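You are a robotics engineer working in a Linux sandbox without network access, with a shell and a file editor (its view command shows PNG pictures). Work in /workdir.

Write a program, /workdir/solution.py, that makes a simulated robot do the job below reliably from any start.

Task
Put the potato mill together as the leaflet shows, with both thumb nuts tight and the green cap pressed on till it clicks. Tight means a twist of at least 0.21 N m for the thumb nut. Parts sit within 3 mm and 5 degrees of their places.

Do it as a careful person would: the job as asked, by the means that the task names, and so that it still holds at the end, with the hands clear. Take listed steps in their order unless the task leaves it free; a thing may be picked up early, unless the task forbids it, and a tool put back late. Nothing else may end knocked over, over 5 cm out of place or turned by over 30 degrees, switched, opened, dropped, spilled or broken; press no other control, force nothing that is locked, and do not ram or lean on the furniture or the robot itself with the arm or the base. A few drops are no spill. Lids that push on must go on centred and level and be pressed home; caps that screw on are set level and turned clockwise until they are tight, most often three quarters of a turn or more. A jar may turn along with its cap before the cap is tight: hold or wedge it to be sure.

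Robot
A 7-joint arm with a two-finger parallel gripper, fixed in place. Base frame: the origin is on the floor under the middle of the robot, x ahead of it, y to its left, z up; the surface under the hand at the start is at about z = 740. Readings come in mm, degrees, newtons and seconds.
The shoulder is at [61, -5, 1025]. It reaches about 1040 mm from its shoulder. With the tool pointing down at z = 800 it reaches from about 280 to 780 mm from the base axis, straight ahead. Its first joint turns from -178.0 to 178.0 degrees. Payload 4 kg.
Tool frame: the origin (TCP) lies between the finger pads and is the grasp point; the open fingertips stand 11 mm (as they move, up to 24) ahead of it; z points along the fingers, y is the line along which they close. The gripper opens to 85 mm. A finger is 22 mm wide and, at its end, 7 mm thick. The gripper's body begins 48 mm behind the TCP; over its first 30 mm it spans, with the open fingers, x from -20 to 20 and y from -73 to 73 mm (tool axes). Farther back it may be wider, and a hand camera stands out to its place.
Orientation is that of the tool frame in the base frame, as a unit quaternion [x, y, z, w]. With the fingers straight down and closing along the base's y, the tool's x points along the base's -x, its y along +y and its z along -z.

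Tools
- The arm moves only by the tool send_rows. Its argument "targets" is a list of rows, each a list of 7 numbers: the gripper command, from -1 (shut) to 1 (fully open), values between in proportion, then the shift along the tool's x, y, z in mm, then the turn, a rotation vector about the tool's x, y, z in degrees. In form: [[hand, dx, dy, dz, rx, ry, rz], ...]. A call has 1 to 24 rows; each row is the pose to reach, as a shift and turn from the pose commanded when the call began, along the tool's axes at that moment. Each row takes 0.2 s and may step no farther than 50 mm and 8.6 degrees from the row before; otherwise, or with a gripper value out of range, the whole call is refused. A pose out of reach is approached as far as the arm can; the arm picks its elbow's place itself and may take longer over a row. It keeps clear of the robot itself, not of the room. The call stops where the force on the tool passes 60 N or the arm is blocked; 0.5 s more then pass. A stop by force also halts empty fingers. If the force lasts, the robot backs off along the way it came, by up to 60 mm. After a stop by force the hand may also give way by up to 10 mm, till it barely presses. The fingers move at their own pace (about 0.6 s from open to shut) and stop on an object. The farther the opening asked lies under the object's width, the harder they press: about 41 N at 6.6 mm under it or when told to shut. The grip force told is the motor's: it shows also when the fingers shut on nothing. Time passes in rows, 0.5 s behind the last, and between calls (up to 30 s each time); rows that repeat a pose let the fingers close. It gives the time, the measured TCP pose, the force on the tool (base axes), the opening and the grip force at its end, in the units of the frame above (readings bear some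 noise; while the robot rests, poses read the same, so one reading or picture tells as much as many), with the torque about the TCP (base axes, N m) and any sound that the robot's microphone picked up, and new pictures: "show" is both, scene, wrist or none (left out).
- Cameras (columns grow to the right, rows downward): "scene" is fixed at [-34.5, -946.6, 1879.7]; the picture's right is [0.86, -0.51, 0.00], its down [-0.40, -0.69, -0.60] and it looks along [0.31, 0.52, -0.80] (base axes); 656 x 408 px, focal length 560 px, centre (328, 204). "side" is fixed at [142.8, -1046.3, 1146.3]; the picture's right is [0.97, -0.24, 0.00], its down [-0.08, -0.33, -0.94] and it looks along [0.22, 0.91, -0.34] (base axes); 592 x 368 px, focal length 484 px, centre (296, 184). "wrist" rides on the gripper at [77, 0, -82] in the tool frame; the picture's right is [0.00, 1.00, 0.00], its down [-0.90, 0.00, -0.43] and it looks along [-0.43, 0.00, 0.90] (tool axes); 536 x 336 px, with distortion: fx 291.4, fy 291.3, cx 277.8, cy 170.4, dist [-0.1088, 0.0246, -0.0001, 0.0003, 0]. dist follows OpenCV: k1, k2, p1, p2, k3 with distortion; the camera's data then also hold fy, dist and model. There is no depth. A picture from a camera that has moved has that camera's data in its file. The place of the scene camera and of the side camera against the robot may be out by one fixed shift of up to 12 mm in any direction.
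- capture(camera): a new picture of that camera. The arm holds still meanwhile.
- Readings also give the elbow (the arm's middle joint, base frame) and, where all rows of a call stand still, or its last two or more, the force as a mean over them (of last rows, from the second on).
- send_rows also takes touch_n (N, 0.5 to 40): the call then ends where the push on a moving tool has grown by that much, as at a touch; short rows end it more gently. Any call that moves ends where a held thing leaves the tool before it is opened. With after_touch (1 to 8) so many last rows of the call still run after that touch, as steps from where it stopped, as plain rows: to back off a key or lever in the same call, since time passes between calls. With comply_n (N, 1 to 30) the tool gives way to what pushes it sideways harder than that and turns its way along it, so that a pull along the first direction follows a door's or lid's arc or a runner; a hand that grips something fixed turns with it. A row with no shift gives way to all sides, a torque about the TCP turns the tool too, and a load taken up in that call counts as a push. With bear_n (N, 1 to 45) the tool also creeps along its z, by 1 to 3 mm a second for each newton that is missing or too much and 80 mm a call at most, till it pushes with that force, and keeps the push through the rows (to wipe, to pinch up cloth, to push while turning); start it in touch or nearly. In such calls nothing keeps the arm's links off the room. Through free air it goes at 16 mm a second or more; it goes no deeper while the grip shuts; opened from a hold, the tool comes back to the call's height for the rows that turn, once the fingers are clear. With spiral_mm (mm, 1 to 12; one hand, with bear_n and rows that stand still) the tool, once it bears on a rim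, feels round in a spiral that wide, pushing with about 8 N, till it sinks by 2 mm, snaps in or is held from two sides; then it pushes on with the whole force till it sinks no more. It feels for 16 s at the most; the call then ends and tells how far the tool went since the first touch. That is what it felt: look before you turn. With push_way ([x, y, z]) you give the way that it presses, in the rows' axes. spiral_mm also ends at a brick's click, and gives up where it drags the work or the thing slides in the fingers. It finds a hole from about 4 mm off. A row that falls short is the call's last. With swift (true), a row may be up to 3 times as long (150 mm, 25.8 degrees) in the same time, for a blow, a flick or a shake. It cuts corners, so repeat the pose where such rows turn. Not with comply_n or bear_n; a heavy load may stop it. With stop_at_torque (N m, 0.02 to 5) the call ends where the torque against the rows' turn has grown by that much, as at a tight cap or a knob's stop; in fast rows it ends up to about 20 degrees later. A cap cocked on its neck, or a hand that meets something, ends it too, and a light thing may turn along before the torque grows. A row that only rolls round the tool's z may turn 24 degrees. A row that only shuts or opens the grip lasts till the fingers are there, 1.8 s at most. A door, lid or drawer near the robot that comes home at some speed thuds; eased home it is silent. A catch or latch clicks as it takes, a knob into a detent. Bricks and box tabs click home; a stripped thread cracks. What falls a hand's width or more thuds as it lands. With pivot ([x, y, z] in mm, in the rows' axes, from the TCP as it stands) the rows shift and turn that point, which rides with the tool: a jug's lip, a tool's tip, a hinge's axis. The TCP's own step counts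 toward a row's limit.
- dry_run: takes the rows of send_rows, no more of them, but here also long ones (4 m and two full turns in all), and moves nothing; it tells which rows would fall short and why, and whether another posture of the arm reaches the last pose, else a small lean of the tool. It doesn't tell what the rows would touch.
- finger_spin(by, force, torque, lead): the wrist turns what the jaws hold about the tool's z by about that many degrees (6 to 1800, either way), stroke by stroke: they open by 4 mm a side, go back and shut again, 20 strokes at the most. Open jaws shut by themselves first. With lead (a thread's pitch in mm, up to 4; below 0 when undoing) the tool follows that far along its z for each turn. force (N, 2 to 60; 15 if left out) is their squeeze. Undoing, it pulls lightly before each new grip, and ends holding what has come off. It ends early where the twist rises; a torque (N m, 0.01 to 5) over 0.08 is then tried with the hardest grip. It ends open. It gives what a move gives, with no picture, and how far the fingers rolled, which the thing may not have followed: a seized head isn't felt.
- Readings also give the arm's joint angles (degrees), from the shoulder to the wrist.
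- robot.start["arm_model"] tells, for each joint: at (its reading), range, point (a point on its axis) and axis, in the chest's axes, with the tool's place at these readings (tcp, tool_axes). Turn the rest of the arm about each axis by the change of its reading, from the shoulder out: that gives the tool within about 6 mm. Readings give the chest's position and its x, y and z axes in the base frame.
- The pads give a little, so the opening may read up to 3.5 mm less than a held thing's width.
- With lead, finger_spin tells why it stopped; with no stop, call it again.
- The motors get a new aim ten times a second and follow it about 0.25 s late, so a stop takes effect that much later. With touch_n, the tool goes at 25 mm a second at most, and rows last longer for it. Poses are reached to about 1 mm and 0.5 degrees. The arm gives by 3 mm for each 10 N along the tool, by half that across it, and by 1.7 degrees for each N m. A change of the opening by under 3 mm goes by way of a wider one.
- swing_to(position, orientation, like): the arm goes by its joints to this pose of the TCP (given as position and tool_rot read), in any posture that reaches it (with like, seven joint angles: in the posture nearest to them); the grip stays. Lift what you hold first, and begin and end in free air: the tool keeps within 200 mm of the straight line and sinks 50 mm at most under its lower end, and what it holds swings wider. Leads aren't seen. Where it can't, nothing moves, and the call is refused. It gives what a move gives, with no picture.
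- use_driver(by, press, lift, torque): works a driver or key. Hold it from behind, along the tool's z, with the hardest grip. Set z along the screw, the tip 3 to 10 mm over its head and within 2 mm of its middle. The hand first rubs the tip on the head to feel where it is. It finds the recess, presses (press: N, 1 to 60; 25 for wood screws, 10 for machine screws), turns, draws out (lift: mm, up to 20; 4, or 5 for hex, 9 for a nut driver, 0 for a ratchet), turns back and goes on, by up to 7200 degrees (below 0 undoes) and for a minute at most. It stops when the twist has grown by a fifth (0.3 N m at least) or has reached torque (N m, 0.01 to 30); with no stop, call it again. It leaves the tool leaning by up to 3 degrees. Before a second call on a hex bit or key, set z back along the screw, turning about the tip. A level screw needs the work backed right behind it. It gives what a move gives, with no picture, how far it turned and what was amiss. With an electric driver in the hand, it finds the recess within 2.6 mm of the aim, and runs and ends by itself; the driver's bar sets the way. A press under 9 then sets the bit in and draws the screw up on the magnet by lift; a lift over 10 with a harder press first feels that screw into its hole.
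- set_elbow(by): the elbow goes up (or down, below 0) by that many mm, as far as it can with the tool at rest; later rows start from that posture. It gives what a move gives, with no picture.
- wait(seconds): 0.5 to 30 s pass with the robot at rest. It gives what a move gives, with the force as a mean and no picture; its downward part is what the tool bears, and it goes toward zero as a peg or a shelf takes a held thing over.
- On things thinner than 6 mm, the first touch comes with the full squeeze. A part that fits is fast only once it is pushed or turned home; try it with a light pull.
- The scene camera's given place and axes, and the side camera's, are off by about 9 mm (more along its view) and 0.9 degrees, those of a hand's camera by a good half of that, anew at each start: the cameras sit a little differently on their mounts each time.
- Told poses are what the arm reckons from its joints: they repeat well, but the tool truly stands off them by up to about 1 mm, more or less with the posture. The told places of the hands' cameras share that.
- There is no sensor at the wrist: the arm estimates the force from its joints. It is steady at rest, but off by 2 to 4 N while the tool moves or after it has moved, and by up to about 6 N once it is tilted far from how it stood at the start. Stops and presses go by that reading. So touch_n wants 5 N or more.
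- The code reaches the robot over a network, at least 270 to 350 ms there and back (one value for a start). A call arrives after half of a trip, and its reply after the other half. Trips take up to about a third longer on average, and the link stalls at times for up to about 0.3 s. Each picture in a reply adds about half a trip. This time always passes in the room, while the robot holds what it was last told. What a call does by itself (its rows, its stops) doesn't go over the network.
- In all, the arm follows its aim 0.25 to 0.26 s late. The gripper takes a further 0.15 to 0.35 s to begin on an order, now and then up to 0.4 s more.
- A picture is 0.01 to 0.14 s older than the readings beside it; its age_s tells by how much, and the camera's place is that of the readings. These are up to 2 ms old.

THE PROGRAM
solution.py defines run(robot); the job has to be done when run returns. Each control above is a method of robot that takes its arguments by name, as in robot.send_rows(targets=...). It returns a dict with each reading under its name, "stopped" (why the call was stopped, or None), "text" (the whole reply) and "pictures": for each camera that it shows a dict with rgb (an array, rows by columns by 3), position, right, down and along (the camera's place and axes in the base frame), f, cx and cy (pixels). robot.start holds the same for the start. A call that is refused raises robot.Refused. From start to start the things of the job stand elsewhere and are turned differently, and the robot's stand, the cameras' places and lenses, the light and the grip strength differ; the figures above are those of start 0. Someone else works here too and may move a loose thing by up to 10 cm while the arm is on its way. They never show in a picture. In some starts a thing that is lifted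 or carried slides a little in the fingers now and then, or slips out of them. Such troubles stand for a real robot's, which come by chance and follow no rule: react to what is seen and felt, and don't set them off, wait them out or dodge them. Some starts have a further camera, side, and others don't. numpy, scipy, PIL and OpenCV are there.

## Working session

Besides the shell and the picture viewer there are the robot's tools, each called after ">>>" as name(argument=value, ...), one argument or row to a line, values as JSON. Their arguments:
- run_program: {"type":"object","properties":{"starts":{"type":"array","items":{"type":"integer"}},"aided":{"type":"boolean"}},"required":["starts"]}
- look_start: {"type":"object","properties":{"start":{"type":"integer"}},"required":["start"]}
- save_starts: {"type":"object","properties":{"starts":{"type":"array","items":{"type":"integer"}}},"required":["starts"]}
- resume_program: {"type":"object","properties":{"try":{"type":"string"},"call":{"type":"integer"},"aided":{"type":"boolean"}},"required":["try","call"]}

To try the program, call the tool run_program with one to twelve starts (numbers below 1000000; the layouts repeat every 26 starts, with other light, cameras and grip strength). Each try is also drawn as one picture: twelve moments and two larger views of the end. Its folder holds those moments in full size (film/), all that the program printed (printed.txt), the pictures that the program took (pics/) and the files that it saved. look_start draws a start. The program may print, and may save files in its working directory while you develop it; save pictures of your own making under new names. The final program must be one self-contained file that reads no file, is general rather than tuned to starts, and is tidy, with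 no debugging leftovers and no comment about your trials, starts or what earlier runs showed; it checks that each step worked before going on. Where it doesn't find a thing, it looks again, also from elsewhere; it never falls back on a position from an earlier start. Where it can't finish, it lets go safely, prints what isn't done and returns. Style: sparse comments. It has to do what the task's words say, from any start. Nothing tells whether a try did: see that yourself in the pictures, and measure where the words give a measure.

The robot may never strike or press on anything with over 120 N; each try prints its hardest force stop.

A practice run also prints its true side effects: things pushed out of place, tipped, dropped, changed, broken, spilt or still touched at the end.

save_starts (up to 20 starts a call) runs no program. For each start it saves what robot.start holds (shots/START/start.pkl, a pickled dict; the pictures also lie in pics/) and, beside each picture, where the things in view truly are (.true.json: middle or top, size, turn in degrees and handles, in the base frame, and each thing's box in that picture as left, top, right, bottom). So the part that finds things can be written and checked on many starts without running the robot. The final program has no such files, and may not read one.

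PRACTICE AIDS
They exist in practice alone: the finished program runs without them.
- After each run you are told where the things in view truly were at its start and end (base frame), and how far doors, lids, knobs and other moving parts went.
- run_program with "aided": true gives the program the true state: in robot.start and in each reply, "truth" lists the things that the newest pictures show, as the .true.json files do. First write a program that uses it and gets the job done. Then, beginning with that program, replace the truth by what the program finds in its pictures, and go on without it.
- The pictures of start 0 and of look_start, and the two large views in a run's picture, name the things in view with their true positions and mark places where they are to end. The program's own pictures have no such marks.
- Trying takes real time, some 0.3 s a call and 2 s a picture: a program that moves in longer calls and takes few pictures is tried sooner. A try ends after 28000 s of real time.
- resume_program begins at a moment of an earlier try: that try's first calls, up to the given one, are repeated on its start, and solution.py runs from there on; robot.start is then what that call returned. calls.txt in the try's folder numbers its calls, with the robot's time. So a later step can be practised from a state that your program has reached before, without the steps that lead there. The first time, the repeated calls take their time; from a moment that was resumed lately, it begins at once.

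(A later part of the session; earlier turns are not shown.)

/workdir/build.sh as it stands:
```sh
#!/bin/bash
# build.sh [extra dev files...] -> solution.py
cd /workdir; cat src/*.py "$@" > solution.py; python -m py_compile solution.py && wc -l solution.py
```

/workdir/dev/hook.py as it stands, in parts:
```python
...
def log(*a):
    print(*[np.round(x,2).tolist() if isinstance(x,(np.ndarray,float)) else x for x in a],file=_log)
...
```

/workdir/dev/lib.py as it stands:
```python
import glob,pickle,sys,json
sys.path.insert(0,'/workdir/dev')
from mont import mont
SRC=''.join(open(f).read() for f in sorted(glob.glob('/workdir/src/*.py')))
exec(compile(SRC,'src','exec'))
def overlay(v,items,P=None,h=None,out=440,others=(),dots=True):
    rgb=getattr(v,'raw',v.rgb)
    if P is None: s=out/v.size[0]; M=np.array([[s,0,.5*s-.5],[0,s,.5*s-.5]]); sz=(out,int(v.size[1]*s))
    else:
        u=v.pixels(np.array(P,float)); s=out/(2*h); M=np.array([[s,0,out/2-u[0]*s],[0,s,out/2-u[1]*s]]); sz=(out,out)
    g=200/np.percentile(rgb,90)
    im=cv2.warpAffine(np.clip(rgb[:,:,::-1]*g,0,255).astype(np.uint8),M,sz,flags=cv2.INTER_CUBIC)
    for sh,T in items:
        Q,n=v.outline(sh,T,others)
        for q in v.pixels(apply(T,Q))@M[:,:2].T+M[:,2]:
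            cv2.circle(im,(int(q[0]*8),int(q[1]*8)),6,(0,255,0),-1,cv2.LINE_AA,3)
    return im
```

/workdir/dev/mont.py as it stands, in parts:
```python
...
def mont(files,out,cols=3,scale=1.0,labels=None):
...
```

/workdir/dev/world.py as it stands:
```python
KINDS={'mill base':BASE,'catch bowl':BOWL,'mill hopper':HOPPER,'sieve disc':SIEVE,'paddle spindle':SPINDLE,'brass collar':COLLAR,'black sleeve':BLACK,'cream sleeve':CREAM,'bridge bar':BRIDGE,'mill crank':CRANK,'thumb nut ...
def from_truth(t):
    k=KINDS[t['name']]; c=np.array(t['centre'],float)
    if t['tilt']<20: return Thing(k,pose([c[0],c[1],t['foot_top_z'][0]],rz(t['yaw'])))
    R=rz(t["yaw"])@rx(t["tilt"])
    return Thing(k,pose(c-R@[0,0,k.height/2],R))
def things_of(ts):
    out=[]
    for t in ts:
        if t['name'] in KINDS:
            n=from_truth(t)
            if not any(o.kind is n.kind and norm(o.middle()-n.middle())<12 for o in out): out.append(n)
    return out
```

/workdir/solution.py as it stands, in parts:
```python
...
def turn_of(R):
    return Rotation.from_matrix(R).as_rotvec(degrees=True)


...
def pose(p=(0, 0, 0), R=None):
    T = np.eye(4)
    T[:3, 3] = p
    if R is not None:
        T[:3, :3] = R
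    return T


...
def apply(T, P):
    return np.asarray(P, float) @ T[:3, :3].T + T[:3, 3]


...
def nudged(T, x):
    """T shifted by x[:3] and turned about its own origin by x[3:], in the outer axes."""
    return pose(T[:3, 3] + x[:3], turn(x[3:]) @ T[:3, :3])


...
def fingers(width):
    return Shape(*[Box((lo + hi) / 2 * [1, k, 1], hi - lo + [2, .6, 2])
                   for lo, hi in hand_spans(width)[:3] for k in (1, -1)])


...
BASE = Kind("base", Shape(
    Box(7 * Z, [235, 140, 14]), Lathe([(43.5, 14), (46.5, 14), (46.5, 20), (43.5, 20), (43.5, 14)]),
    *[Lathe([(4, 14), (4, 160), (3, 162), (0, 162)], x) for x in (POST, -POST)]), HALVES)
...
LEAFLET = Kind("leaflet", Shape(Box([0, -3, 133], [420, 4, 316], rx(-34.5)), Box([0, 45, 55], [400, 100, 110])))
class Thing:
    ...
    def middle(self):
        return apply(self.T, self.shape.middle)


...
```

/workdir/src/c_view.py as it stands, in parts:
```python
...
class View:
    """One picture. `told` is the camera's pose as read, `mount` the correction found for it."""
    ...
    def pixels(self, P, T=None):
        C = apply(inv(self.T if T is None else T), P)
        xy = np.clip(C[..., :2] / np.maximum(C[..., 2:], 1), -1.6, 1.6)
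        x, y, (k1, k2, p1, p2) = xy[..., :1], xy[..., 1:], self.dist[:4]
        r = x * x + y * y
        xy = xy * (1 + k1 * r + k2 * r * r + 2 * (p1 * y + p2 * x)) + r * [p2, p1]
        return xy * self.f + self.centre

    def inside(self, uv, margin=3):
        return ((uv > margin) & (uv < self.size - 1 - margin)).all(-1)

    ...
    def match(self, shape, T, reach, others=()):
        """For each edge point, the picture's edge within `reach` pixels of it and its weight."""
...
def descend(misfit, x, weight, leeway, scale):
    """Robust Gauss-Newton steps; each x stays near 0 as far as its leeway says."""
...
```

>>> run_program(
  starts=[0,1,2,3,4,5,6,7,8,9,10,11],
  aided=true,
)

```text
start 0: the program ran to its end; ended at 30 s after 20 calls; force stops 0; side effects: none; picture: runs/008_start0/film.png
truly, at the start (base frame, mm): mill base middle [440.0, -166.0, 821.0], turned -85.0 degrees; catch bowl middle [285.0, 186.0, 766.0], turned -26.0 degrees; mill hopper middle [505.0, 189.0, 766.0], turned -161.0 degrees; sieve disc middle [246.0, -359.0, 749.0], turned 101.0 degrees; paddle spindle middle [222.0, -105.0, 788.0], turned 73.0 degrees; brass collar middle [418.0, -561.0, 752.0], turned -116.0 degrees; black sleeve middle [570.0, -433.0, 770.0], turned -127.0 degrees; cream sleeve middle [572.0, -205.0, 766.0], turned -85.0 degrees; black sleeve middle [331.0, -244.0, 770.0], turned -90.0 degrees; cream sleeve middle [555.0, -277.0, 766.0], turned 80.0 degrees; bridge bar middle [279.0, -95.0, 746.0], turned -89.0 degrees; mill crank middle [313.0, -484.0, 765.0], turned -156.0 degrees; thumb nut middle [339.0, -552.0, 747.0], turned -86.0 degrees; thumb nut middle [588.0, -518.0, 747.0], turned 164.0 degrees; end cap middle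 [375.0, -381.0, 749.0], turned 49.0 degrees; leaflet middle [709.0, -142.0, 873.0], turned -88.0 degrees
truly, at the end (base frame, mm): mill base middle [440.0, -166.0, 821.0], turned -85.0 degrees; catch bowl middle [285.0, 186.0, 766.0], turned -26.0 degrees; mill hopper middle [505.0, 189.0, 766.0], turned -161.0 degrees; sieve disc middle [246.0, -359.0, 749.0], turned 101.0 degrees; paddle spindle middle [222.0, -105.0, 788.0], turned 73.0 degrees; brass collar middle [418.0, -561.0, 752.0], turned -116.0 degrees; black sleeve middle [570.0, -433.0, 770.0], turned -127.0 degrees; cream sleeve middle [572.0, -205.0, 766.0], turned -85.0 degrees; black sleeve middle [331.0, -244.0, 770.0], turned -90.0 degrees; cream sleeve middle [555.0, -277.0, 766.0], turned 80.0 degrees; bridge bar middle [279.0, -95.0, 746.0], turned -89.0 degrees; mill crank middle [313.0, -484.0, 765.0], turned -156.0 degrees; thumb nut middle [339.0, -552.0, 747.0], turned -86.0 degrees; thumb nut middle [588.0, -518.0, 747.0], turned 164.0 degrees; end cap middle [375.0, -381.0, 749.0], turned 49.0 degrees; leaflet middle [709.0, -142.0, 873.0], turned -88.0 degrees

start 1: the program ran to its end; ended at 29 s after 20 calls; force stops 0; side effects: none; picture: runs/008_start1/film.png
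truly, at the start (base frame, mm): mill base middle [55.0, 479.0, 821.0], turned -21.0 degrees; catch bowl middle [-178.0, 339.0, 766.0], turned -93.0 degrees; mill hopper middle [-252.0, 534.0, 766.0], turned -24.0 degrees; sieve disc middle [307.0, 342.0, 749.0], turned -4.0 degrees; paddle spindle middle [147.0, 306.0, 799.0], turned -82.0 degrees; brass collar middle [236.0, 534.0, 752.0], turned 71.0 degrees; black sleeve middle [228.0, 319.0, 770.0], turned -84.0 degrees; cream sleeve middle [439.0, 372.0, 766.0], turned -124.0 degrees; black sleeve middle [395.0, 310.0, 770.0], turned -165.0 degrees; cream sleeve middle [481.0, 531.0, 776.0], turned 54.0 degrees; bridge bar middle [89.0, 308.0, 746.0], turned 1.0 degrees; mill crank middle [393.0, 439.0, 765.0], turned 4.0 degrees; thumb nut middle [520.0, 338.0, 747.0], turned 104.0 degrees; thumb nut middle [496.0, 421.0, 747.0], turned -5.0 degrees; end cap middle [-88.0, 293.0, 749.0], turned 179.0 degrees; parts stand middle [391.0, 563.0, 756.0], turned -1.0 degrees
truly, at the end (base frame, mm): mill base middle [55.0, 479.0, 821.0], turned -21.0 degrees; catch bowl middle [-178.0, 339.0, 766.0], turned -93.0 degrees; mill hopper middle [-252.0, 534.0, 766.0], turned -24.0 degrees; sieve disc middle [307.0, 342.0, 749.0], turned -4.0 degrees; paddle spindle middle [147.0, 306.0, 799.0], turned -82.0 degrees; brass collar middle [236.0, 534.0, 752.0], turned 71.0 degrees; black sleeve middle [228.0, 319.0, 770.0], turned -84.0 degrees; cream sleeve middle [439.0, 372.0, 766.0], turned -124.0 degrees; black sleeve middle [395.0, 310.0, 770.0], turned -165.0 degrees; cream sleeve middle [481.0, 531.0, 776.0], turned 54.0 degrees; bridge bar middle [89.0, 308.0, 746.0], turned 1.0 degrees; mill crank middle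 [393.0, 439.0, 765.0], turned 4.0 degrees; thumb nut middle [520.0, 338.0, 747.0], turned 104.0 degrees; thumb nut middle [496.0, 421.0, 747.0], turned -5.0 degrees; end cap middle [-88.0, 293.0, 749.0], turned 179.0 degrees; leaflet middle [120.0, 753.0, 873.0], turned 3.0 degrees

start 2: the program ran to its end; ended at 30 s after 20 calls; force stops 0; side effects: none; picture: runs/008_start2/film.png
truly, at the start (base frame, mm): mill base middle [565.0, 458.0, 821.0], turned -97.0 degrees; catch bowl middle [384.0, 765.0, 766.0], turned -84.0 degrees; mill hopper middle [572.0, 761.0, 766.0], turned -68.0 degrees; sieve disc middle [370.0, 285.0, 749.0], turned -53.0 degrees; paddle spindle middle [400.0, 556.0, 753.0], turned 177.0 degrees; brass collar middle [594.0, 44.0, 752.0], turned 61.0 degrees; black sleeve middle [820.0, 185.0, 770.0], turned -60.0 degrees; cream sleeve middle [546.0, 123.0, 776.0], turned 139.0 degrees; black sleeve middle [344.0, 81.0, 770.0], turned -15.0 degrees; cream sleeve middle [691.0, 209.0, 766.0], turned -24.0 degrees; bridge bar middle [396.0, 485.0, 746.0], turned -67.0 degrees; mill crank middle [438.0, 132.0, 765.0], turned -128.0 degrees; thumb nut middle [347.0, 128.0, 747.0], turned -106.0 degrees; thumb nut middle [307.0, 37.0, 747.0], turned 7.0 degrees; end cap middle [304.0, 502.0, 749.0], turned 21.0 degrees; parts stand middle [567.0, 196.0, 756.0], turned -92.0 degrees
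truly, at the end (base frame, mm): mill base middle [565.0, 458.0, 821.0], turned -97.0 degrees; catch bowl middle [384.0, 765.0, 766.0], turned -84.0 degrees; mill hopper middle [572.0, 761.0, 766.0], turned -68.0 degrees; sieve disc middle [370.0, 285.0, 749.0], turned -53.0 degrees; paddle spindle middle [400.0, 556.0, 753.0], turned 177.0 degrees; brass collar middle [594.0, 44.0, 752.0], turned 61.0 degrees; black sleeve middle [820.0, 185.0, 770.0], turned -60.0 degrees; cream sleeve middle [546.0, 123.0, 776.0], turned 139.0 degrees; black sleeve middle [344.0, 81.0, 770.0], turned -15.0 degrees; cream sleeve middle [691.0, 209.0, 766.0], turned -24.0 degrees; bridge bar middle [396.0, 485.0, 746.0], turned -67.0 degrees; mill crank middle [438.0, 132.0, 765.0], turned -128.0 degrees; thumb nut middle [347.0, 128.0, 747.0], turned -106.0 degrees; thumb nut middle [307.0, 37.0, 747.0], turned 7.0 degrees; end cap middle [304.0, 502.0, 749.0], turned 21.0 degrees; leaflet middle [809.0, 455.0, 873.0], turned -90.0 degrees

start 3: the program ran to its end; ended at 27 s after 20 calls; force stops 0; side effects: none; picture: runs/008_start3/film.png
truly, at the start (base frame, mm): mill base middle [262.0, 555.0, 821.0], turned -96.0 degrees; catch bowl middle [-82.0, 358.0, 766.0], turned 165.0 degrees; mill hopper middle [-152.0, 588.0, 766.0], turned -178.0 degrees; sieve disc middle [378.0, 352.0, 749.0], turned 59.0 degrees; paddle spindle middle [80.0, 583.0, 788.0], turned -95.0 degrees; brass collar middle [582.0, 415.0, 752.0], turned -33.0 degrees; black sleeve middle [250.0, 375.0, 770.0], turned -157.0 degrees; cream sleeve middle [461.0, 576.0, 776.0], turned 17.0 degrees; black sleeve middle [381.0, 677.0, 770.0], turned -124.0 degrees; cream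 sleeve middle [512.0, 660.0, 766.0], turned -159.0 degrees; bridge bar middle [113.0, 394.0, 746.0], turned 70.0 degrees; mill crank middle [509.0, 353.0, 765.0], turned 105.0 degrees; thumb nut middle [480.0, 453.0, 747.0], turned -177.0 degrees; thumb nut middle [599.0, 352.0, 747.0], turned 97.0 degrees; end cap middle [27.0, 473.0, 749.0], turned 67.0 degrees; leaflet middle [242.0, 808.0, 873.0], turned 0.0 degrees
truly, at the end (base frame, mm): mill base middle [262.0, 555.0, 821.0], turned -96.0 degrees; catch bowl middle [-82.0, 358.0, 766.0], turned 165.0 degrees; mill hopper middle [-152.0, 588.0, 766.0], turned -178.0 degrees; sieve disc middle [378.0, 352.0, 749.0], turned 59.0 degrees; paddle spindle middle [80.0, 583.0, 788.0], turned -95.0 degrees; brass collar middle [582.0, 415.0, 752.0], turned -33.0 degrees; black sleeve middle [250.0, 375.0, 770.0], turned -157.0 degrees; cream sleeve middle [461.0, 576.0, 776.0], turned 17.0 degrees; black sleeve middle [381.0, 677.0, 770.0], turned -124.0 degrees; cream sleeve middle [512.0, 660.0, 766.0], turned -159.0 degrees; bridge bar middle [113.0, 394.0, 746.0], turned 70.0 degrees; mill crank middle [509.0, 353.0, 765.0], turned 105.0 degrees; thumb nut middle [480.0, 453.0, 747.0], turned -177.0 degrees; thumb nut middle [599.0, 352.0, 747.0], turned 97.0 degrees; end cap middle [27.0, 473.0, 749.0], turned 67.0 degrees; leaflet middle [242.0, 808.0, 873.0], turned 0.0 degrees

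start 4: the program ran to its end; ended at 29 s after 20 calls; force stops 0; side effects: none; picture: runs/008_start4/film.png
truly, at the start (base frame, mm): mill base middle [416.0, 333.0, 821.0], turned -39.0 degrees; catch bowl middle [103.0, 405.0, 766.0], turned -58.0 degrees; mill hopper middle [188.0, 597.0, 766.0], turned 137.0 degrees; sieve disc middle [395.0, 115.0, 749.0], turned 143.0 degrees; paddle spindle middle [294.0, 226.0, 799.0], turned -139.0 degrees; brass collar middle [507.0, 117.0, 752.0], turned 128.0 degrees; black sleeve middle [250.0, 336.0, 770.0], turned -63.0 degrees; cream sleeve middle [522.0, 407.0, 766.0], turned 20.0 degrees; black sleeve middle [777.0, 272.0, 770.0], turned -147.0 degrees; cream sleeve middle [612.0, -12.0, 766.0], turned -132.0 degrees; bridge bar middle [262.0, 256.0, 746.0], turned -45.0 degrees; mill crank middle [821.0, 176.0, 765.0], turned -126.0 degrees; thumb nut middle [503.0, -39.0, 747.0], turned -53.0 degrees; thumb nut middle [609.0, 63.0, 747.0], turned -124.0 degrees; end cap middle [360.0, 533.0, 749.0], turned 63.0 degrees; parts stand middle [631.0, 186.0, 756.0], turned -45.0 degrees
truly, at the end (base frame, mm): mill base middle [416.0, 333.0, 821.0], turned -39.0 degrees; catch bowl middle [103.0, 405.0, 766.0], turned -58.0 degrees; mill hopper middle [188.0, 597.0, 766.0], turned 137.0 degrees; sieve disc middle [395.0, 115.0, 749.0], turned 143.0 degrees; paddle spindle middle [294.0, 226.0, 799.0], turned -139.0 degrees; brass collar middle [507.0, 117.0, 752.0], turned 128.0 degrees; black sleeve middle [250.0, 336.0, 770.0], turned -63.0 degrees; cream sleeve middle [522.0, 407.0, 766.0], turned 20.0 degrees; black sleeve middle [777.0, 272.0, 770.0], turned -147.0 degrees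; cream sleeve middle [612.0, -12.0, 766.0], turned -132.0 degrees; bridge bar middle [262.0, 256.0, 746.0], turned -45.0 degrees; mill crank middle [821.0, 176.0, 765.0], turned -126.0 degrees; thumb nut middle [503.0, -39.0, 747.0], turned -53.0 degrees; thumb nut middle [609.0, 63.0, 747.0], turned -124.0 degrees; end cap middle [360.0, 533.0, 749.0], turned 63.0 degrees; leaflet middle [598.0, 532.0, 873.0], turned -42.0 degrees

start 5: the program ran to its end; ended at 36 s after 24 calls; force stops 0; side effects: none; picture: runs/008_start5/film.png
truly, at the start (base frame, mm): mill base middle [142.0, 549.0, 821.0], turned 179.0 degrees; catch bowl middle [-110.0, 440.0, 766.0], turned -9.0 degrees; mill hopper middle [-148.0, 687.0, 766.0], turned -118.0 degrees; sieve disc middle [395.0, 380.0, 749.0], turned 0.0 degrees; paddle spindle middle [299.0, 300.0, 788.0], turned -177.0 degrees; brass collar middle [554.0, 391.0, 752.0], turned -65.0 degrees; black sleeve middle [128.0, 325.0, 770.0], turned -8.0 degrees; cream sleeve middle [342.0, 606.0, 776.0], turned -14.0 degrees; black sleeve middle [476.0, 696.0, 770.0], turned -4.0 degrees; cream sleeve middle [595.0, 433.0, 766.0], turned -173.0 degrees; bridge bar middle [207.0, 407.0, 746.0], turned -15.0 degrees; mill crank middle [440.0, 470.0, 765.0], turned -17.0 degrees; thumb nut middle [485.0, 359.0, 747.0], turned -100.0 degrees; thumb nut middle [560.0, 480.0, 747.0], turned -176.0 degrees; end cap middle [176.0, 653.0, 749.0], turned 158.0 degrees
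truly, at the end (base frame, mm): mill base middle [142.0, 549.0, 821.0], turned 179.0 degrees; catch bowl middle [-110.0, 440.0, 766.0], turned -9.0 degrees; mill hopper middle [-148.0, 687.0, 766.0], turned -118.0 degrees; sieve disc middle [395.0, 380.0, 749.0], turned 0.0 degrees; paddle spindle middle [299.0, 300.0, 788.0], turned -177.0 degrees; brass collar middle [554.0, 391.0, 752.0], turned -65.0 degrees; black sleeve middle [128.0, 325.0, 770.0], turned -8.0 degrees; cream sleeve middle [342.0, 606.0, 776.0], turned -14.0 degrees; black sleeve middle [476.0, 696.0, 770.0], turned -4.0 degrees; cream sleeve middle [595.0, 433.0, 766.0], turned -173.0 degrees; bridge bar middle [207.0, 407.0, 746.0], turned -15.0 degrees; mill crank middle [440.0, 470.0, 765.0], turned -17.0 degrees; thumb nut middle [485.0, 359.0, 747.0], turned -100.0 degrees; thumb nut middle [560.0, 480.0, 747.0], turned -176.0 degrees; end cap middle [176.0, 653.0, 749.0], turned 158.0 degrees; leaflet middle [201.0, 797.0, 873.0], turned -3.0 degrees

start 6: the program ran to its end; ended at 36 s after 24 calls; force stops 0; side effects: none; picture: runs/008_start6/film.png
truly, at the start (base frame, mm): mill base middle [47.0, 468.0, 821.0], turned -9.0 degrees; catch bowl middle [-192.0, 389.0, 766.0], turned -45.0 degrees; mill hopper middle [-302.0, 601.0, 766.0], turned 9.0 degrees; sieve disc middle [270.0, 305.0, 749.0], turned 40.0 degrees; paddle spindle middle [-23.0, 617.0, 788.0], turned -169.0 degrees; brass collar middle [482.0, 428.0, 752.0], turned 15.0 degrees; black sleeve middle [126.0, 599.0, 770.0], turned -132.0 degrees; cream sleeve middle [-17.0, 349.0, 766.0], turned 157.0 degrees; black sleeve middle [252.0, 499.0, 780.0], turned -114.0 degrees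; cream sleeve middle [177.0, 598.0, 766.0], turned -67.0 degrees; bridge bar middle [68.0, 292.0, 746.0], turned 176.0 degrees; mill crank middle [416.0, 339.0, 765.0], turned -179.0 degrees; thumb nut middle [417.0, 273.0, 747.0], turned 40.0 degrees; thumb nut middle [223.0, 414.0, 747.0], turned 117.0 degrees; end cap middle [67.0, 620.0, 749.0], turned -77.0 degrees; parts stand middle [335.0, 553.0, 756.0], turned 15.0 degrees
truly, at the end (base frame, mm): mill base middle [47.0, 468.0, 821.0], turned -9.0 degrees; catch bowl middle [-192.0, 389.0, 766.0], turned -45.0 degrees; mill hopper middle [-302.0, 601.0, 766.0], turned 9.0 degrees; sieve disc middle [270.0, 305.0, 749.0], turned 40.0 degrees; paddle spindle middle [-23.0, 617.0, 788.0], turned -169.0 degrees; brass collar middle [482.0, 428.0, 752.0], turned 15.0 degrees; black sleeve middle [126.0, 599.0, 770.0], turned -132.0 degrees; cream sleeve middle [-17.0, 349.0, 766.0], turned 157.0 degrees; black sleeve middle [252.0, 499.0, 780.0], turned -114.0 degrees; cream sleeve middle [177.0, 598.0, 766.0], turned -67.0 degrees; bridge bar middle [68.0, 292.0, 746.0], turned 176.0 degrees; mill crank middle [416.0, 339.0, 765.0], turned -179.0 degrees; thumb nut middle [417.0, 273.0, 747.0], turned 40.0 degrees; thumb nut middle [223.0, 414.0, 747.0], turned 117.0 degrees; end cap middle [67.0, 620.0, 749.0], turned -77.0 degrees; leaflet middle [45.0, 759.0, 873.0], turned 0.0 degrees

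start 7: the program ran to its end; ended at 29 s after 20 calls; force stops 0; side effects: none; picture: runs/008_start7/film.png
truly, at the start (base frame, mm): mill base middle [551.0, 347.0, 821.0], turned -45.0 degrees; catch bowl middle [272.0, 451.0, 766.0], turned -165.0 degrees; mill hopper middle [374.0, 606.0, 766.0], turned -53.0 degrees; sieve disc middle [569.0, 111.0, 749.0], turned -154.0 degrees; paddle spindle middle [731.0, 343.0, 788.0], turned -22.0 degrees; brass collar middle [725.0, -79.0, 752.0], turned 134.0 degrees; black sleeve middle [689.0, 131.0, 780.0], turned 52.0 degrees; cream sleeve middle [630.0, 23.0, 766.0], turned 57.0 degrees; black sleeve middle [800.0, 233.0, 770.0], turned -8.0 degrees; cream sleeve middle [665.0, -6.0, 766.0], turned 119.0 degrees; bridge bar middle [441.0, 250.0, 746.0], turned 143.0 degrees; mill crank middle [781.0, 2.0, 765.0], turned -142.0 degrees; thumb nut middle [919.0, 124.0, 747.0], turned 113.0 degrees; thumb nut middle [666.0, 67.0, 747.0], turned 139.0 degrees; end cap middle [361.0, 236.0, 749.0], turned -163.0 degrees
truly, at the end (base frame, mm): mill base middle [551.0, 347.0, 821.0], turned -45.0 degrees; catch bowl middle [272.0, 451.0, 766.0], turned -165.0 degrees; mill hopper middle [374.0, 606.0, 766.0], turned -53.0 degrees; sieve disc middle [569.0, 111.0, 749.0], turned -154.0 degrees; paddle spindle middle [731.0, 343.0, 788.0], turned -22.0 degrees; brass collar middle [725.0, -79.0, 752.0], turned 134.0 degrees; black sleeve middle [689.0, 131.0, 780.0], turned 52.0 degrees; cream sleeve middle [630.0, 23.0, 766.0], turned 57.0 degrees; black sleeve middle [800.0, 233.0, 770.0], turned -8.0 degrees; cream sleeve middle [665.0, -6.0, 766.0], turned 119.0 degrees; bridge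 bar middle [441.0, 250.0, 746.0], turned 143.0 degrees; mill crank middle [781.0, 2.0, 765.0], turned -142.0 degrees; thumb nut middle [919.0, 124.0, 747.0], turned 113.0 degrees; thumb nut middle [666.0, 67.0, 747.0], turned 139.0 degrees; end cap middle [361.0, 236.0, 749.0], turned -163.0 degrees; leaflet middle [745.0, 540.0, 873.0], turned -45.0 degrees

start 8: the program ran to its end; ended at 26 s after 20 calls; force stops 0; side effects: none; picture: runs/008_start8/film.png
truly, at the start (base frame, mm): mill base middle [180.0, 544.0, 821.0], turned 1.0 degrees; catch bowl middle [-171.0, 373.0, 766.0], turned 58.0 degrees; mill hopper middle [-161.0, 624.0, 766.0], turned -125.0 degrees; sieve disc middle [395.0, 380.0, 749.0], turned 0.0 degrees; paddle spindle middle [272.0, 420.0, 788.0], turned 163.0 degrees; brass collar middle [291.0, 661.0, 752.0], turned 61.0 degrees; black sleeve middle [516.0, 712.0, 770.0], turned 27.0 degrees; cream sleeve middle [365.0, 531.0, 776.0], turned -7.0 degrees; black sleeve middle [430.0, 575.0, 780.0], turned 98.0 degrees; cream sleeve middle [471.0, 360.0, 766.0], turned -96.0 degrees; bridge bar middle [150.0, 374.0, 746.0], turned 13.0 degrees; mill crank middle [413.0, 463.0, 765.0], turned -3.0 degrees; thumb nut middle [609.0, 434.0, 747.0], turned 79.0 degrees; thumb nut middle [520.0, 357.0, 747.0], turned -51.0 degrees; end cap middle [3.0, 395.0, 749.0], turned -104.0 degrees
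truly, at the end (base frame, mm): mill base middle [180.0, 544.0, 821.0], turned 1.0 degrees; catch bowl middle [-171.0, 373.0, 766.0], turned 58.0 degrees; mill hopper middle [-161.0, 624.0, 766.0], turned -125.0 degrees; sieve disc middle [395.0, 380.0, 749.0], turned 0.0 degrees; paddle spindle middle [272.0, 420.0, 788.0], turned 163.0 degrees; brass collar middle [291.0, 661.0, 752.0], turned 61.0 degrees; black sleeve middle [516.0, 712.0, 770.0], turned 27.0 degrees; cream sleeve middle [365.0, 531.0, 776.0], turned -7.0 degrees; black sleeve middle [430.0, 575.0, 780.0], turned 98.0 degrees; cream sleeve middle [471.0, 360.0, 766.0], turned -96.0 degrees; bridge bar middle [150.0, 374.0, 746.0], turned 13.0 degrees; mill crank middle [413.0, 463.0, 765.0], turned -3.0 degrees; thumb nut middle [609.0, 434.0, 747.0], turned 79.0 degrees; thumb nut middle [520.0, 357.0, 747.0], turned -51.0 degrees; end cap middle [3.0, 395.0, 749.0], turned -104.0 degrees; leaflet middle [214.0, 803.0, 873.0], turned 1.0 degrees

start 9: the program ran to its end; ended at 32 s after 24 calls; force stops 0; side effects: none; picture: runs/008_start9/film.png
truly, at the start (base frame, mm): mill base middle [112.0, 601.0, 821.0], turned -5.0 degrees; catch bowl middle [-161.0, 396.0, 766.0], turned 110.0 degrees; mill hopper middle [-164.0, 578.0, 766.0], turned 2.0 degrees; sieve disc middle [370.0, 400.0, 749.0], turned 0.0 degrees; paddle spindle middle [540.0, 509.0, 788.0], turned -153.0 degrees; brass collar middle [146.0, 719.0, 752.0], turned 69.0 degrees; black sleeve middle [289.0, 531.0, 770.0], turned -164.0 degrees; cream sleeve middle [431.0, 556.0, 766.0], turned -66.0 degrees; black sleeve middle [514.0, 770.0, 770.0], turned -128.0 degrees; cream sleeve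 middle [371.0, 668.0, 776.0], turned 43.0 degrees; bridge bar middle [65.0, 422.0, 746.0], turned -27.0 degrees; mill crank middle [403.0, 514.0, 765.0], turned 2.0 degrees; thumb nut middle [205.0, 433.0, 747.0], turned -115.0 degrees; thumb nut middle [280.0, 407.0, 747.0], turned 49.0 degrees; end cap middle [278.0, 470.0, 749.0], turned -40.0 degrees
truly, at the end (base frame, mm): mill base middle [112.0, 601.0, 821.0], turned -5.0 degrees; catch bowl middle [-161.0, 396.0, 766.0], turned 110.0 degrees; mill hopper middle [-164.0, 578.0, 766.0], turned 2.0 degrees; sieve disc middle [370.0, 400.0, 749.0], turned 0.0 degrees; paddle spindle middle [540.0, 509.0, 788.0], turned -153.0 degrees; brass collar middle [146.0, 719.0, 752.0], turned 69.0 degrees; black sleeve middle [289.0, 531.0, 770.0], turned -164.0 degrees; cream sleeve middle [431.0, 556.0, 766.0], turned -66.0 degrees; black sleeve middle [514.0, 770.0, 770.0], turned -128.0 degrees; cream sleeve middle [371.0, 668.0, 776.0], turned 43.0 degrees; bridge bar middle [65.0, 422.0, 746.0], turned -27.0 degrees; mill crank middle [403.0, 514.0, 765.0], turned 2.0 degrees; thumb nut middle [205.0, 433.0, 747.0], turned -115.0 degrees; thumb nut middle [280.0, 407.0, 747.0], turned 49.0 degrees; end cap middle [278.0, 470.0, 749.0], turned -40.0 degrees; leaflet middle [118.0, 866.0, 873.0], turned 0.0 degrees

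start 10: the program ran to its end; ended at 28 s after 20 calls; force stops 0; side effects: none; picture: runs/008_start10/film.png
truly, at the start (base frame, mm): mill base middle [191.0, 483.0, 821.0], turned 14.0 degrees; catch bowl middle [-108.0, 314.0, 766.0], turned 118.0 degrees; mill hopper middle [-147.0, 645.0, 766.0], turned -94.0 degrees; sieve disc middle [393.0, 303.0, 749.0], turned -13.0 degrees; paddle spindle middle [319.0, 423.0, 749.0], turned -71.0 degrees; brass collar middle [622.0, 470.0, 752.0], turned -131.0 degrees; black sleeve middle [325.0, 596.0, 749.0], turned 92.0 degrees; cream sleeve middle [434.0, 466.0, 776.0], turned 178.0 degrees; black sleeve middle [264.0, 276.0, 770.0], turned 121.0 degrees; cream sleeve middle [542.0, 471.0, 776.0], turned 170.0 degrees; bridge bar middle [136.0, 336.0, 746.0], turned -178.0 degrees; mill crank middle [507.0, 417.0, 765.0], turned 5.0 degrees; thumb nut middle [507.0, 281.0, 747.0], turned 155.0 degrees; thumb nut middle [533.0, 344.0, 747.0], turned -111.0 degrees; end cap middle [-161.0, 484.0, 749.0], turned -73.0 degrees; leaflet middle [183.0, 729.0, 873.0], turned 2.0 degrees
truly, at the end (base frame, mm): mill base middle [191.0, 483.0, 821.0], turned 14.0 degrees; catch bowl middle [-108.0, 314.0, 766.0], turned 118.0 degrees; mill hopper middle [-147.0, 645.0, 766.0], turned -94.0 degrees; sieve disc middle [393.0, 303.0, 749.0], turned -13.0 degrees; paddle spindle middle [319.0, 423.0, 749.0], turned -71.0 degrees; brass collar middle [622.0, 470.0, 752.0], turned -131.0 degrees; black sleeve middle [325.0, 596.0, 749.0], turned 92.0 degrees; cream sleeve middle [434.0, 466.0, 776.0], turned 178.0 degrees; black sleeve middle [264.0, 276.0, 770.0], turned 121.0 degrees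; cream sleeve middle [542.0, 471.0, 776.0], turned 170.0 degrees; bridge bar middle [136.0, 336.0, 746.0], turned -178.0 degrees; mill crank middle [507.0, 417.0, 765.0], turned 5.0 degrees; thumb nut middle [507.0, 281.0, 747.0], turned 155.0 degrees; thumb nut middle [533.0, 344.0, 747.0], turned -111.0 degrees; end cap middle [-161.0, 484.0, 749.0], turned -73.0 degrees; leaflet middle [183.0, 729.0, 873.0], turned 2.0 degrees

start 11: the program ran to its end; ended at 30 s after 20 calls; force stops 0; side effects: none; picture: runs/008_start11/film.png
truly, at the start (base frame, mm): mill base middle [411.0, -164.0, 821.0], turned -89.0 degrees; catch bowl middle [283.0, 118.0, 766.0], turned -176.0 degrees; mill hopper middle [490.0, 105.0, 766.0], turned -98.0 degrees; sieve disc middle [291.0, -562.0, 749.0], turned -129.0 degrees; paddle spindle middle [352.0, -428.0, 788.0], turned -127.0 degrees; brass collar middle [567.0, -273.0, 752.0], turned -47.0 degrees; black sleeve middle [448.0, -327.0, 780.0], turned -148.0 degrees; cream sleeve middle [233.0, -189.0, 766.0], turned 11.0 degrees; black sleeve middle [577.0, -382.0, 770.0], turned 153.0 degrees; cream sleeve middle [451.0, -547.0, 749.0], turned -9.0 degrees; bridge bar middle [296.0, -156.0, 746.0], turned -84.0 degrees; mill crank middle [238.0, -422.0, 765.0], turned 127.0 degrees; thumb nut middle [216.0, -248.0, 747.0], turned 14.0 degrees; thumb nut middle [627.0, -395.0, 747.0], turned -108.0 degrees; end cap middle [318.0, 9.0, 749.0], turned 4.0 degrees; parts stand middle [477.0, -415.0, 756.0], turned -90.0 degrees
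truly, at the end (base frame, mm): mill base middle [411.0, -164.0, 821.0], turned -89.0 degrees; catch bowl middle [283.0, 118.0, 766.0], turned -176.0 degrees; mill hopper middle [490.0, 105.0, 766.0], turned -98.0 degrees; sieve disc middle [291.0, -562.0, 749.0], turned -129.0 degrees; paddle spindle middle [352.0, -428.0, 788.0], turned -127.0 degrees; brass collar middle [567.0, -273.0, 752.0], turned -47.0 degrees; black sleeve middle [448.0, -327.0, 780.0], turned -148.0 degrees; cream sleeve middle [233.0, -189.0, 766.0], turned 11.0 degrees; black sleeve middle [577.0, -382.0, 770.0], turned 153.0 degrees; cream sleeve middle [451.0, -547.0, 749.0], turned -9.0 degrees; bridge bar middle [296.0, -156.0, 746.0], turned -84.0 degrees; mill crank middle [238.0, -422.0, 765.0], turned 127.0 degrees; thumb nut middle [216.0, -248.0, 747.0], turned 14.0 degrees; thumb nut middle [627.0, -395.0, 747.0], turned -108.0 degrees; end cap middle [318.0, 9.0, 749.0], turned 4.0 degrees; leaflet middle [711.0, -126.0, 873.0], turned -89.0 degrees
```

```bash
cd /workdir
cat >> src/c_view.py <<'EOF'


def calibrate(views, things, mount, reaches):
    """Adjusts the hand camera's mount and the things' places together, so that all views agree."""
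    def posed(i, x):
        dx, dy, yaw = x[6 + 3 * i:9 + 3 * i]
        return nudged(things[i].T, np.array([dx, dy, 0, 0, 0, yaw]))

    x = np.zeros(6 + 3 * len(things))
    leeway = np.array([4, 4, 4, .7, .7, .7] + [8, 8, 4] * len(things))
    for reach in reaches:
        seen = [(v, i, *v.match(t.shape, posed(i, x), reach)) for v in views for i, t in enumerate(things)
                if v.inside(v.pixels(t.middle()), -60)]

        def misfit(x):
            M, T = mount @ nudged(np.eye(4), x[:6]), [posed(i, x) for i in range(len(things))]
            return np.hstack([((v.pixels(apply(T[i], P), v.told @ M) - uv) * n).sum(1) for v, i, P, n, uv, _ in seen])

        x = descend(misfit, x, np.hstack([s[-1] for s in seen]), leeway, .4 * reach)
        for v in views:
            v.T = v.told @ mount @ nudged(np.eye(4), x[:6])
    for i, t in enumerate(things):
        t.T = posed(i, x)
    return mount @ nudged(np.eye(4), x[:6])
EOF
cat > dev/data.py <<'EOF'
from lib import *
exec(open('/workdir/dev/world.py').read())
def load(f,mount=None):
    d=pickle.load(open(f,'rb')); v=View(d['pic'],mount if 'dist' in d['pic'] else None); v.raw=np.asarray(d['pic']['rgb'],np.float32); o=d['o']
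    v.tool=pose(o['position'],Rotation.from_quat(o['tool_rot']).as_matrix()); v.truth=d['truth']; v.width=o['gripper_width']; v.wrist='dist' in d['pic']
    if v.wrist: v.blockers=[(fingers(o['gripper_width']),v.tool)]
    return v
def survey_of(run,n=9):
    V=[load(f) for f in sorted(glob.glob(f'/workdir/runs/{run}/p*.pkl'))[:n+1]]
    W=things_of([t for v in V for t in v.truth or []])
    return [v for v in V if v.wrist][:n],W
EOF
cat > /tmp/a.py <<'EOF'
import sys,time; sys.path.insert(0,'dev')
from data import *
np.set_printoptions(suppress=True,linewidth=200)
for s in range(12):
    V,W=survey_of(f'008_start{s}'); t0=time.time()
    W=[t for t in W if t.kind is not LEAFLET and t.T[2,2]>.9]; P0=[t.T.copy() for t in W]
    b=[t for t in W if t.kind is BASE]
    m=calibrate(V,b,np.eye(4),(12,8,5,3,2)); a=np.r_[m[:3,3],turn_of(m[:3,:3])]
    m=calibrate(V,W,m,(3,2,1.5,1.2))
    e=np.array([t.T[:2,3]-p[:2,3] for t,p in zip(W,P0)])
    print(s,a.round(2),np.r_[m[:3,3],turn_of(m[:3,:3])].round(2),e.mean(0).round(2),e.std(0).round(2),round(time.time()-t0,1))
    if s==3: mont([overlay(v,[(t.shape,t.T) for t in W]+v.blockers+[(t.shape,t.T) for t in survey_of(f'008_start{s}')[1] if t.kind is LEAFLET],out=640) for v in V],'view/a.png',3)
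EOF
export OMP_NUM_THREADS=1 OPENBLAS_NUM_THREADS=1; python /tmp/a.py
```

```text
0 [ 3.7  -0.9   6.69 -0.01  0.04  0.36] [3.68 0.08 6.54 0.08 0.07 0.38] [ 1.56 -0.14] [0.27 0.39] 2.6
1 [ 3.03 -2.3  -4.21  0.21  0.17 -0.25] [ 3.5  -1.65 -4.28  0.27  0.08 -0.25] [ 0.54 -1.55] [0.45 0.46] 2.5
2 [0.57 6.06 0.09 0.57 0.36 0.28] [ 1.29  5.87 -0.25  0.59  0.27  0.27] [-2.22  1.45] [0.41 0.59] 2.1
3 [-1.79 -1.01  3.65 -0.68  0.2   0.65] [-1.87 -1.63  3.62 -0.62  0.22  0.66] [ 0.37 -2.83] [0.39 0.93] 2.8
4 [-4.11 -5.01 -7.22 -0.15  0.17 -0.05] [-3.83 -5.02 -7.53 -0.13  0.12 -0.06] [-1.76  1.96] [0.46 0.58] 2.8
5 [ 0.52  1.43 -1.19  0.08  0.32  0.31] [ 1.15  1.41 -1.61  0.06  0.29  0.3 ] [ 1.83 -1.1 ] [0.39 0.3 ] 2.7
6 [ 3.17  1.83  5.2  -0.03  0.53  0.11] [3.21 2.09 5.05 0.01 0.43 0.07] [-0.39 -1.47] [0.24 0.45] 2.6
7 [ 3.41 -2.07 -0.37  0.26  0.18 -0.04] [ 3.48 -2.55 -0.86  0.24  0.19 -0.05] [1.35 0.73] [0.36 0.36] 2.6
8 [ 1.28  3.71 -5.63  0.02  0.93 -0.23] [ 1.4   3.51 -6.25  0.02  0.9  -0.24] [-1.46  0.53] [0.35 0.38] 2.8
9 [-4.53  2.44 -4.43 -0.35  0.04  0.25] [-4.33  2.53 -5.23 -0.3   0.03  0.26] [-0.87 -0.8 ] [0.47 0.43] 2.7
10 [ 0.24 -4.04 -0.98 -0.11 -0.16  0.8 ] [ 0.01 -4.34 -1.9  -0.14 -0.12  0.82] [ 0.78 -1.17] [0.47 0.36] 2.2
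11 [-2.01  2.03 -0.8  -0.38 -0.38  0.3 ] [-2.48  2.7  -1.34 -0.34 -0.33  0.29] [-2.02  0.43] [0.34 0.4 ] 2.5
```

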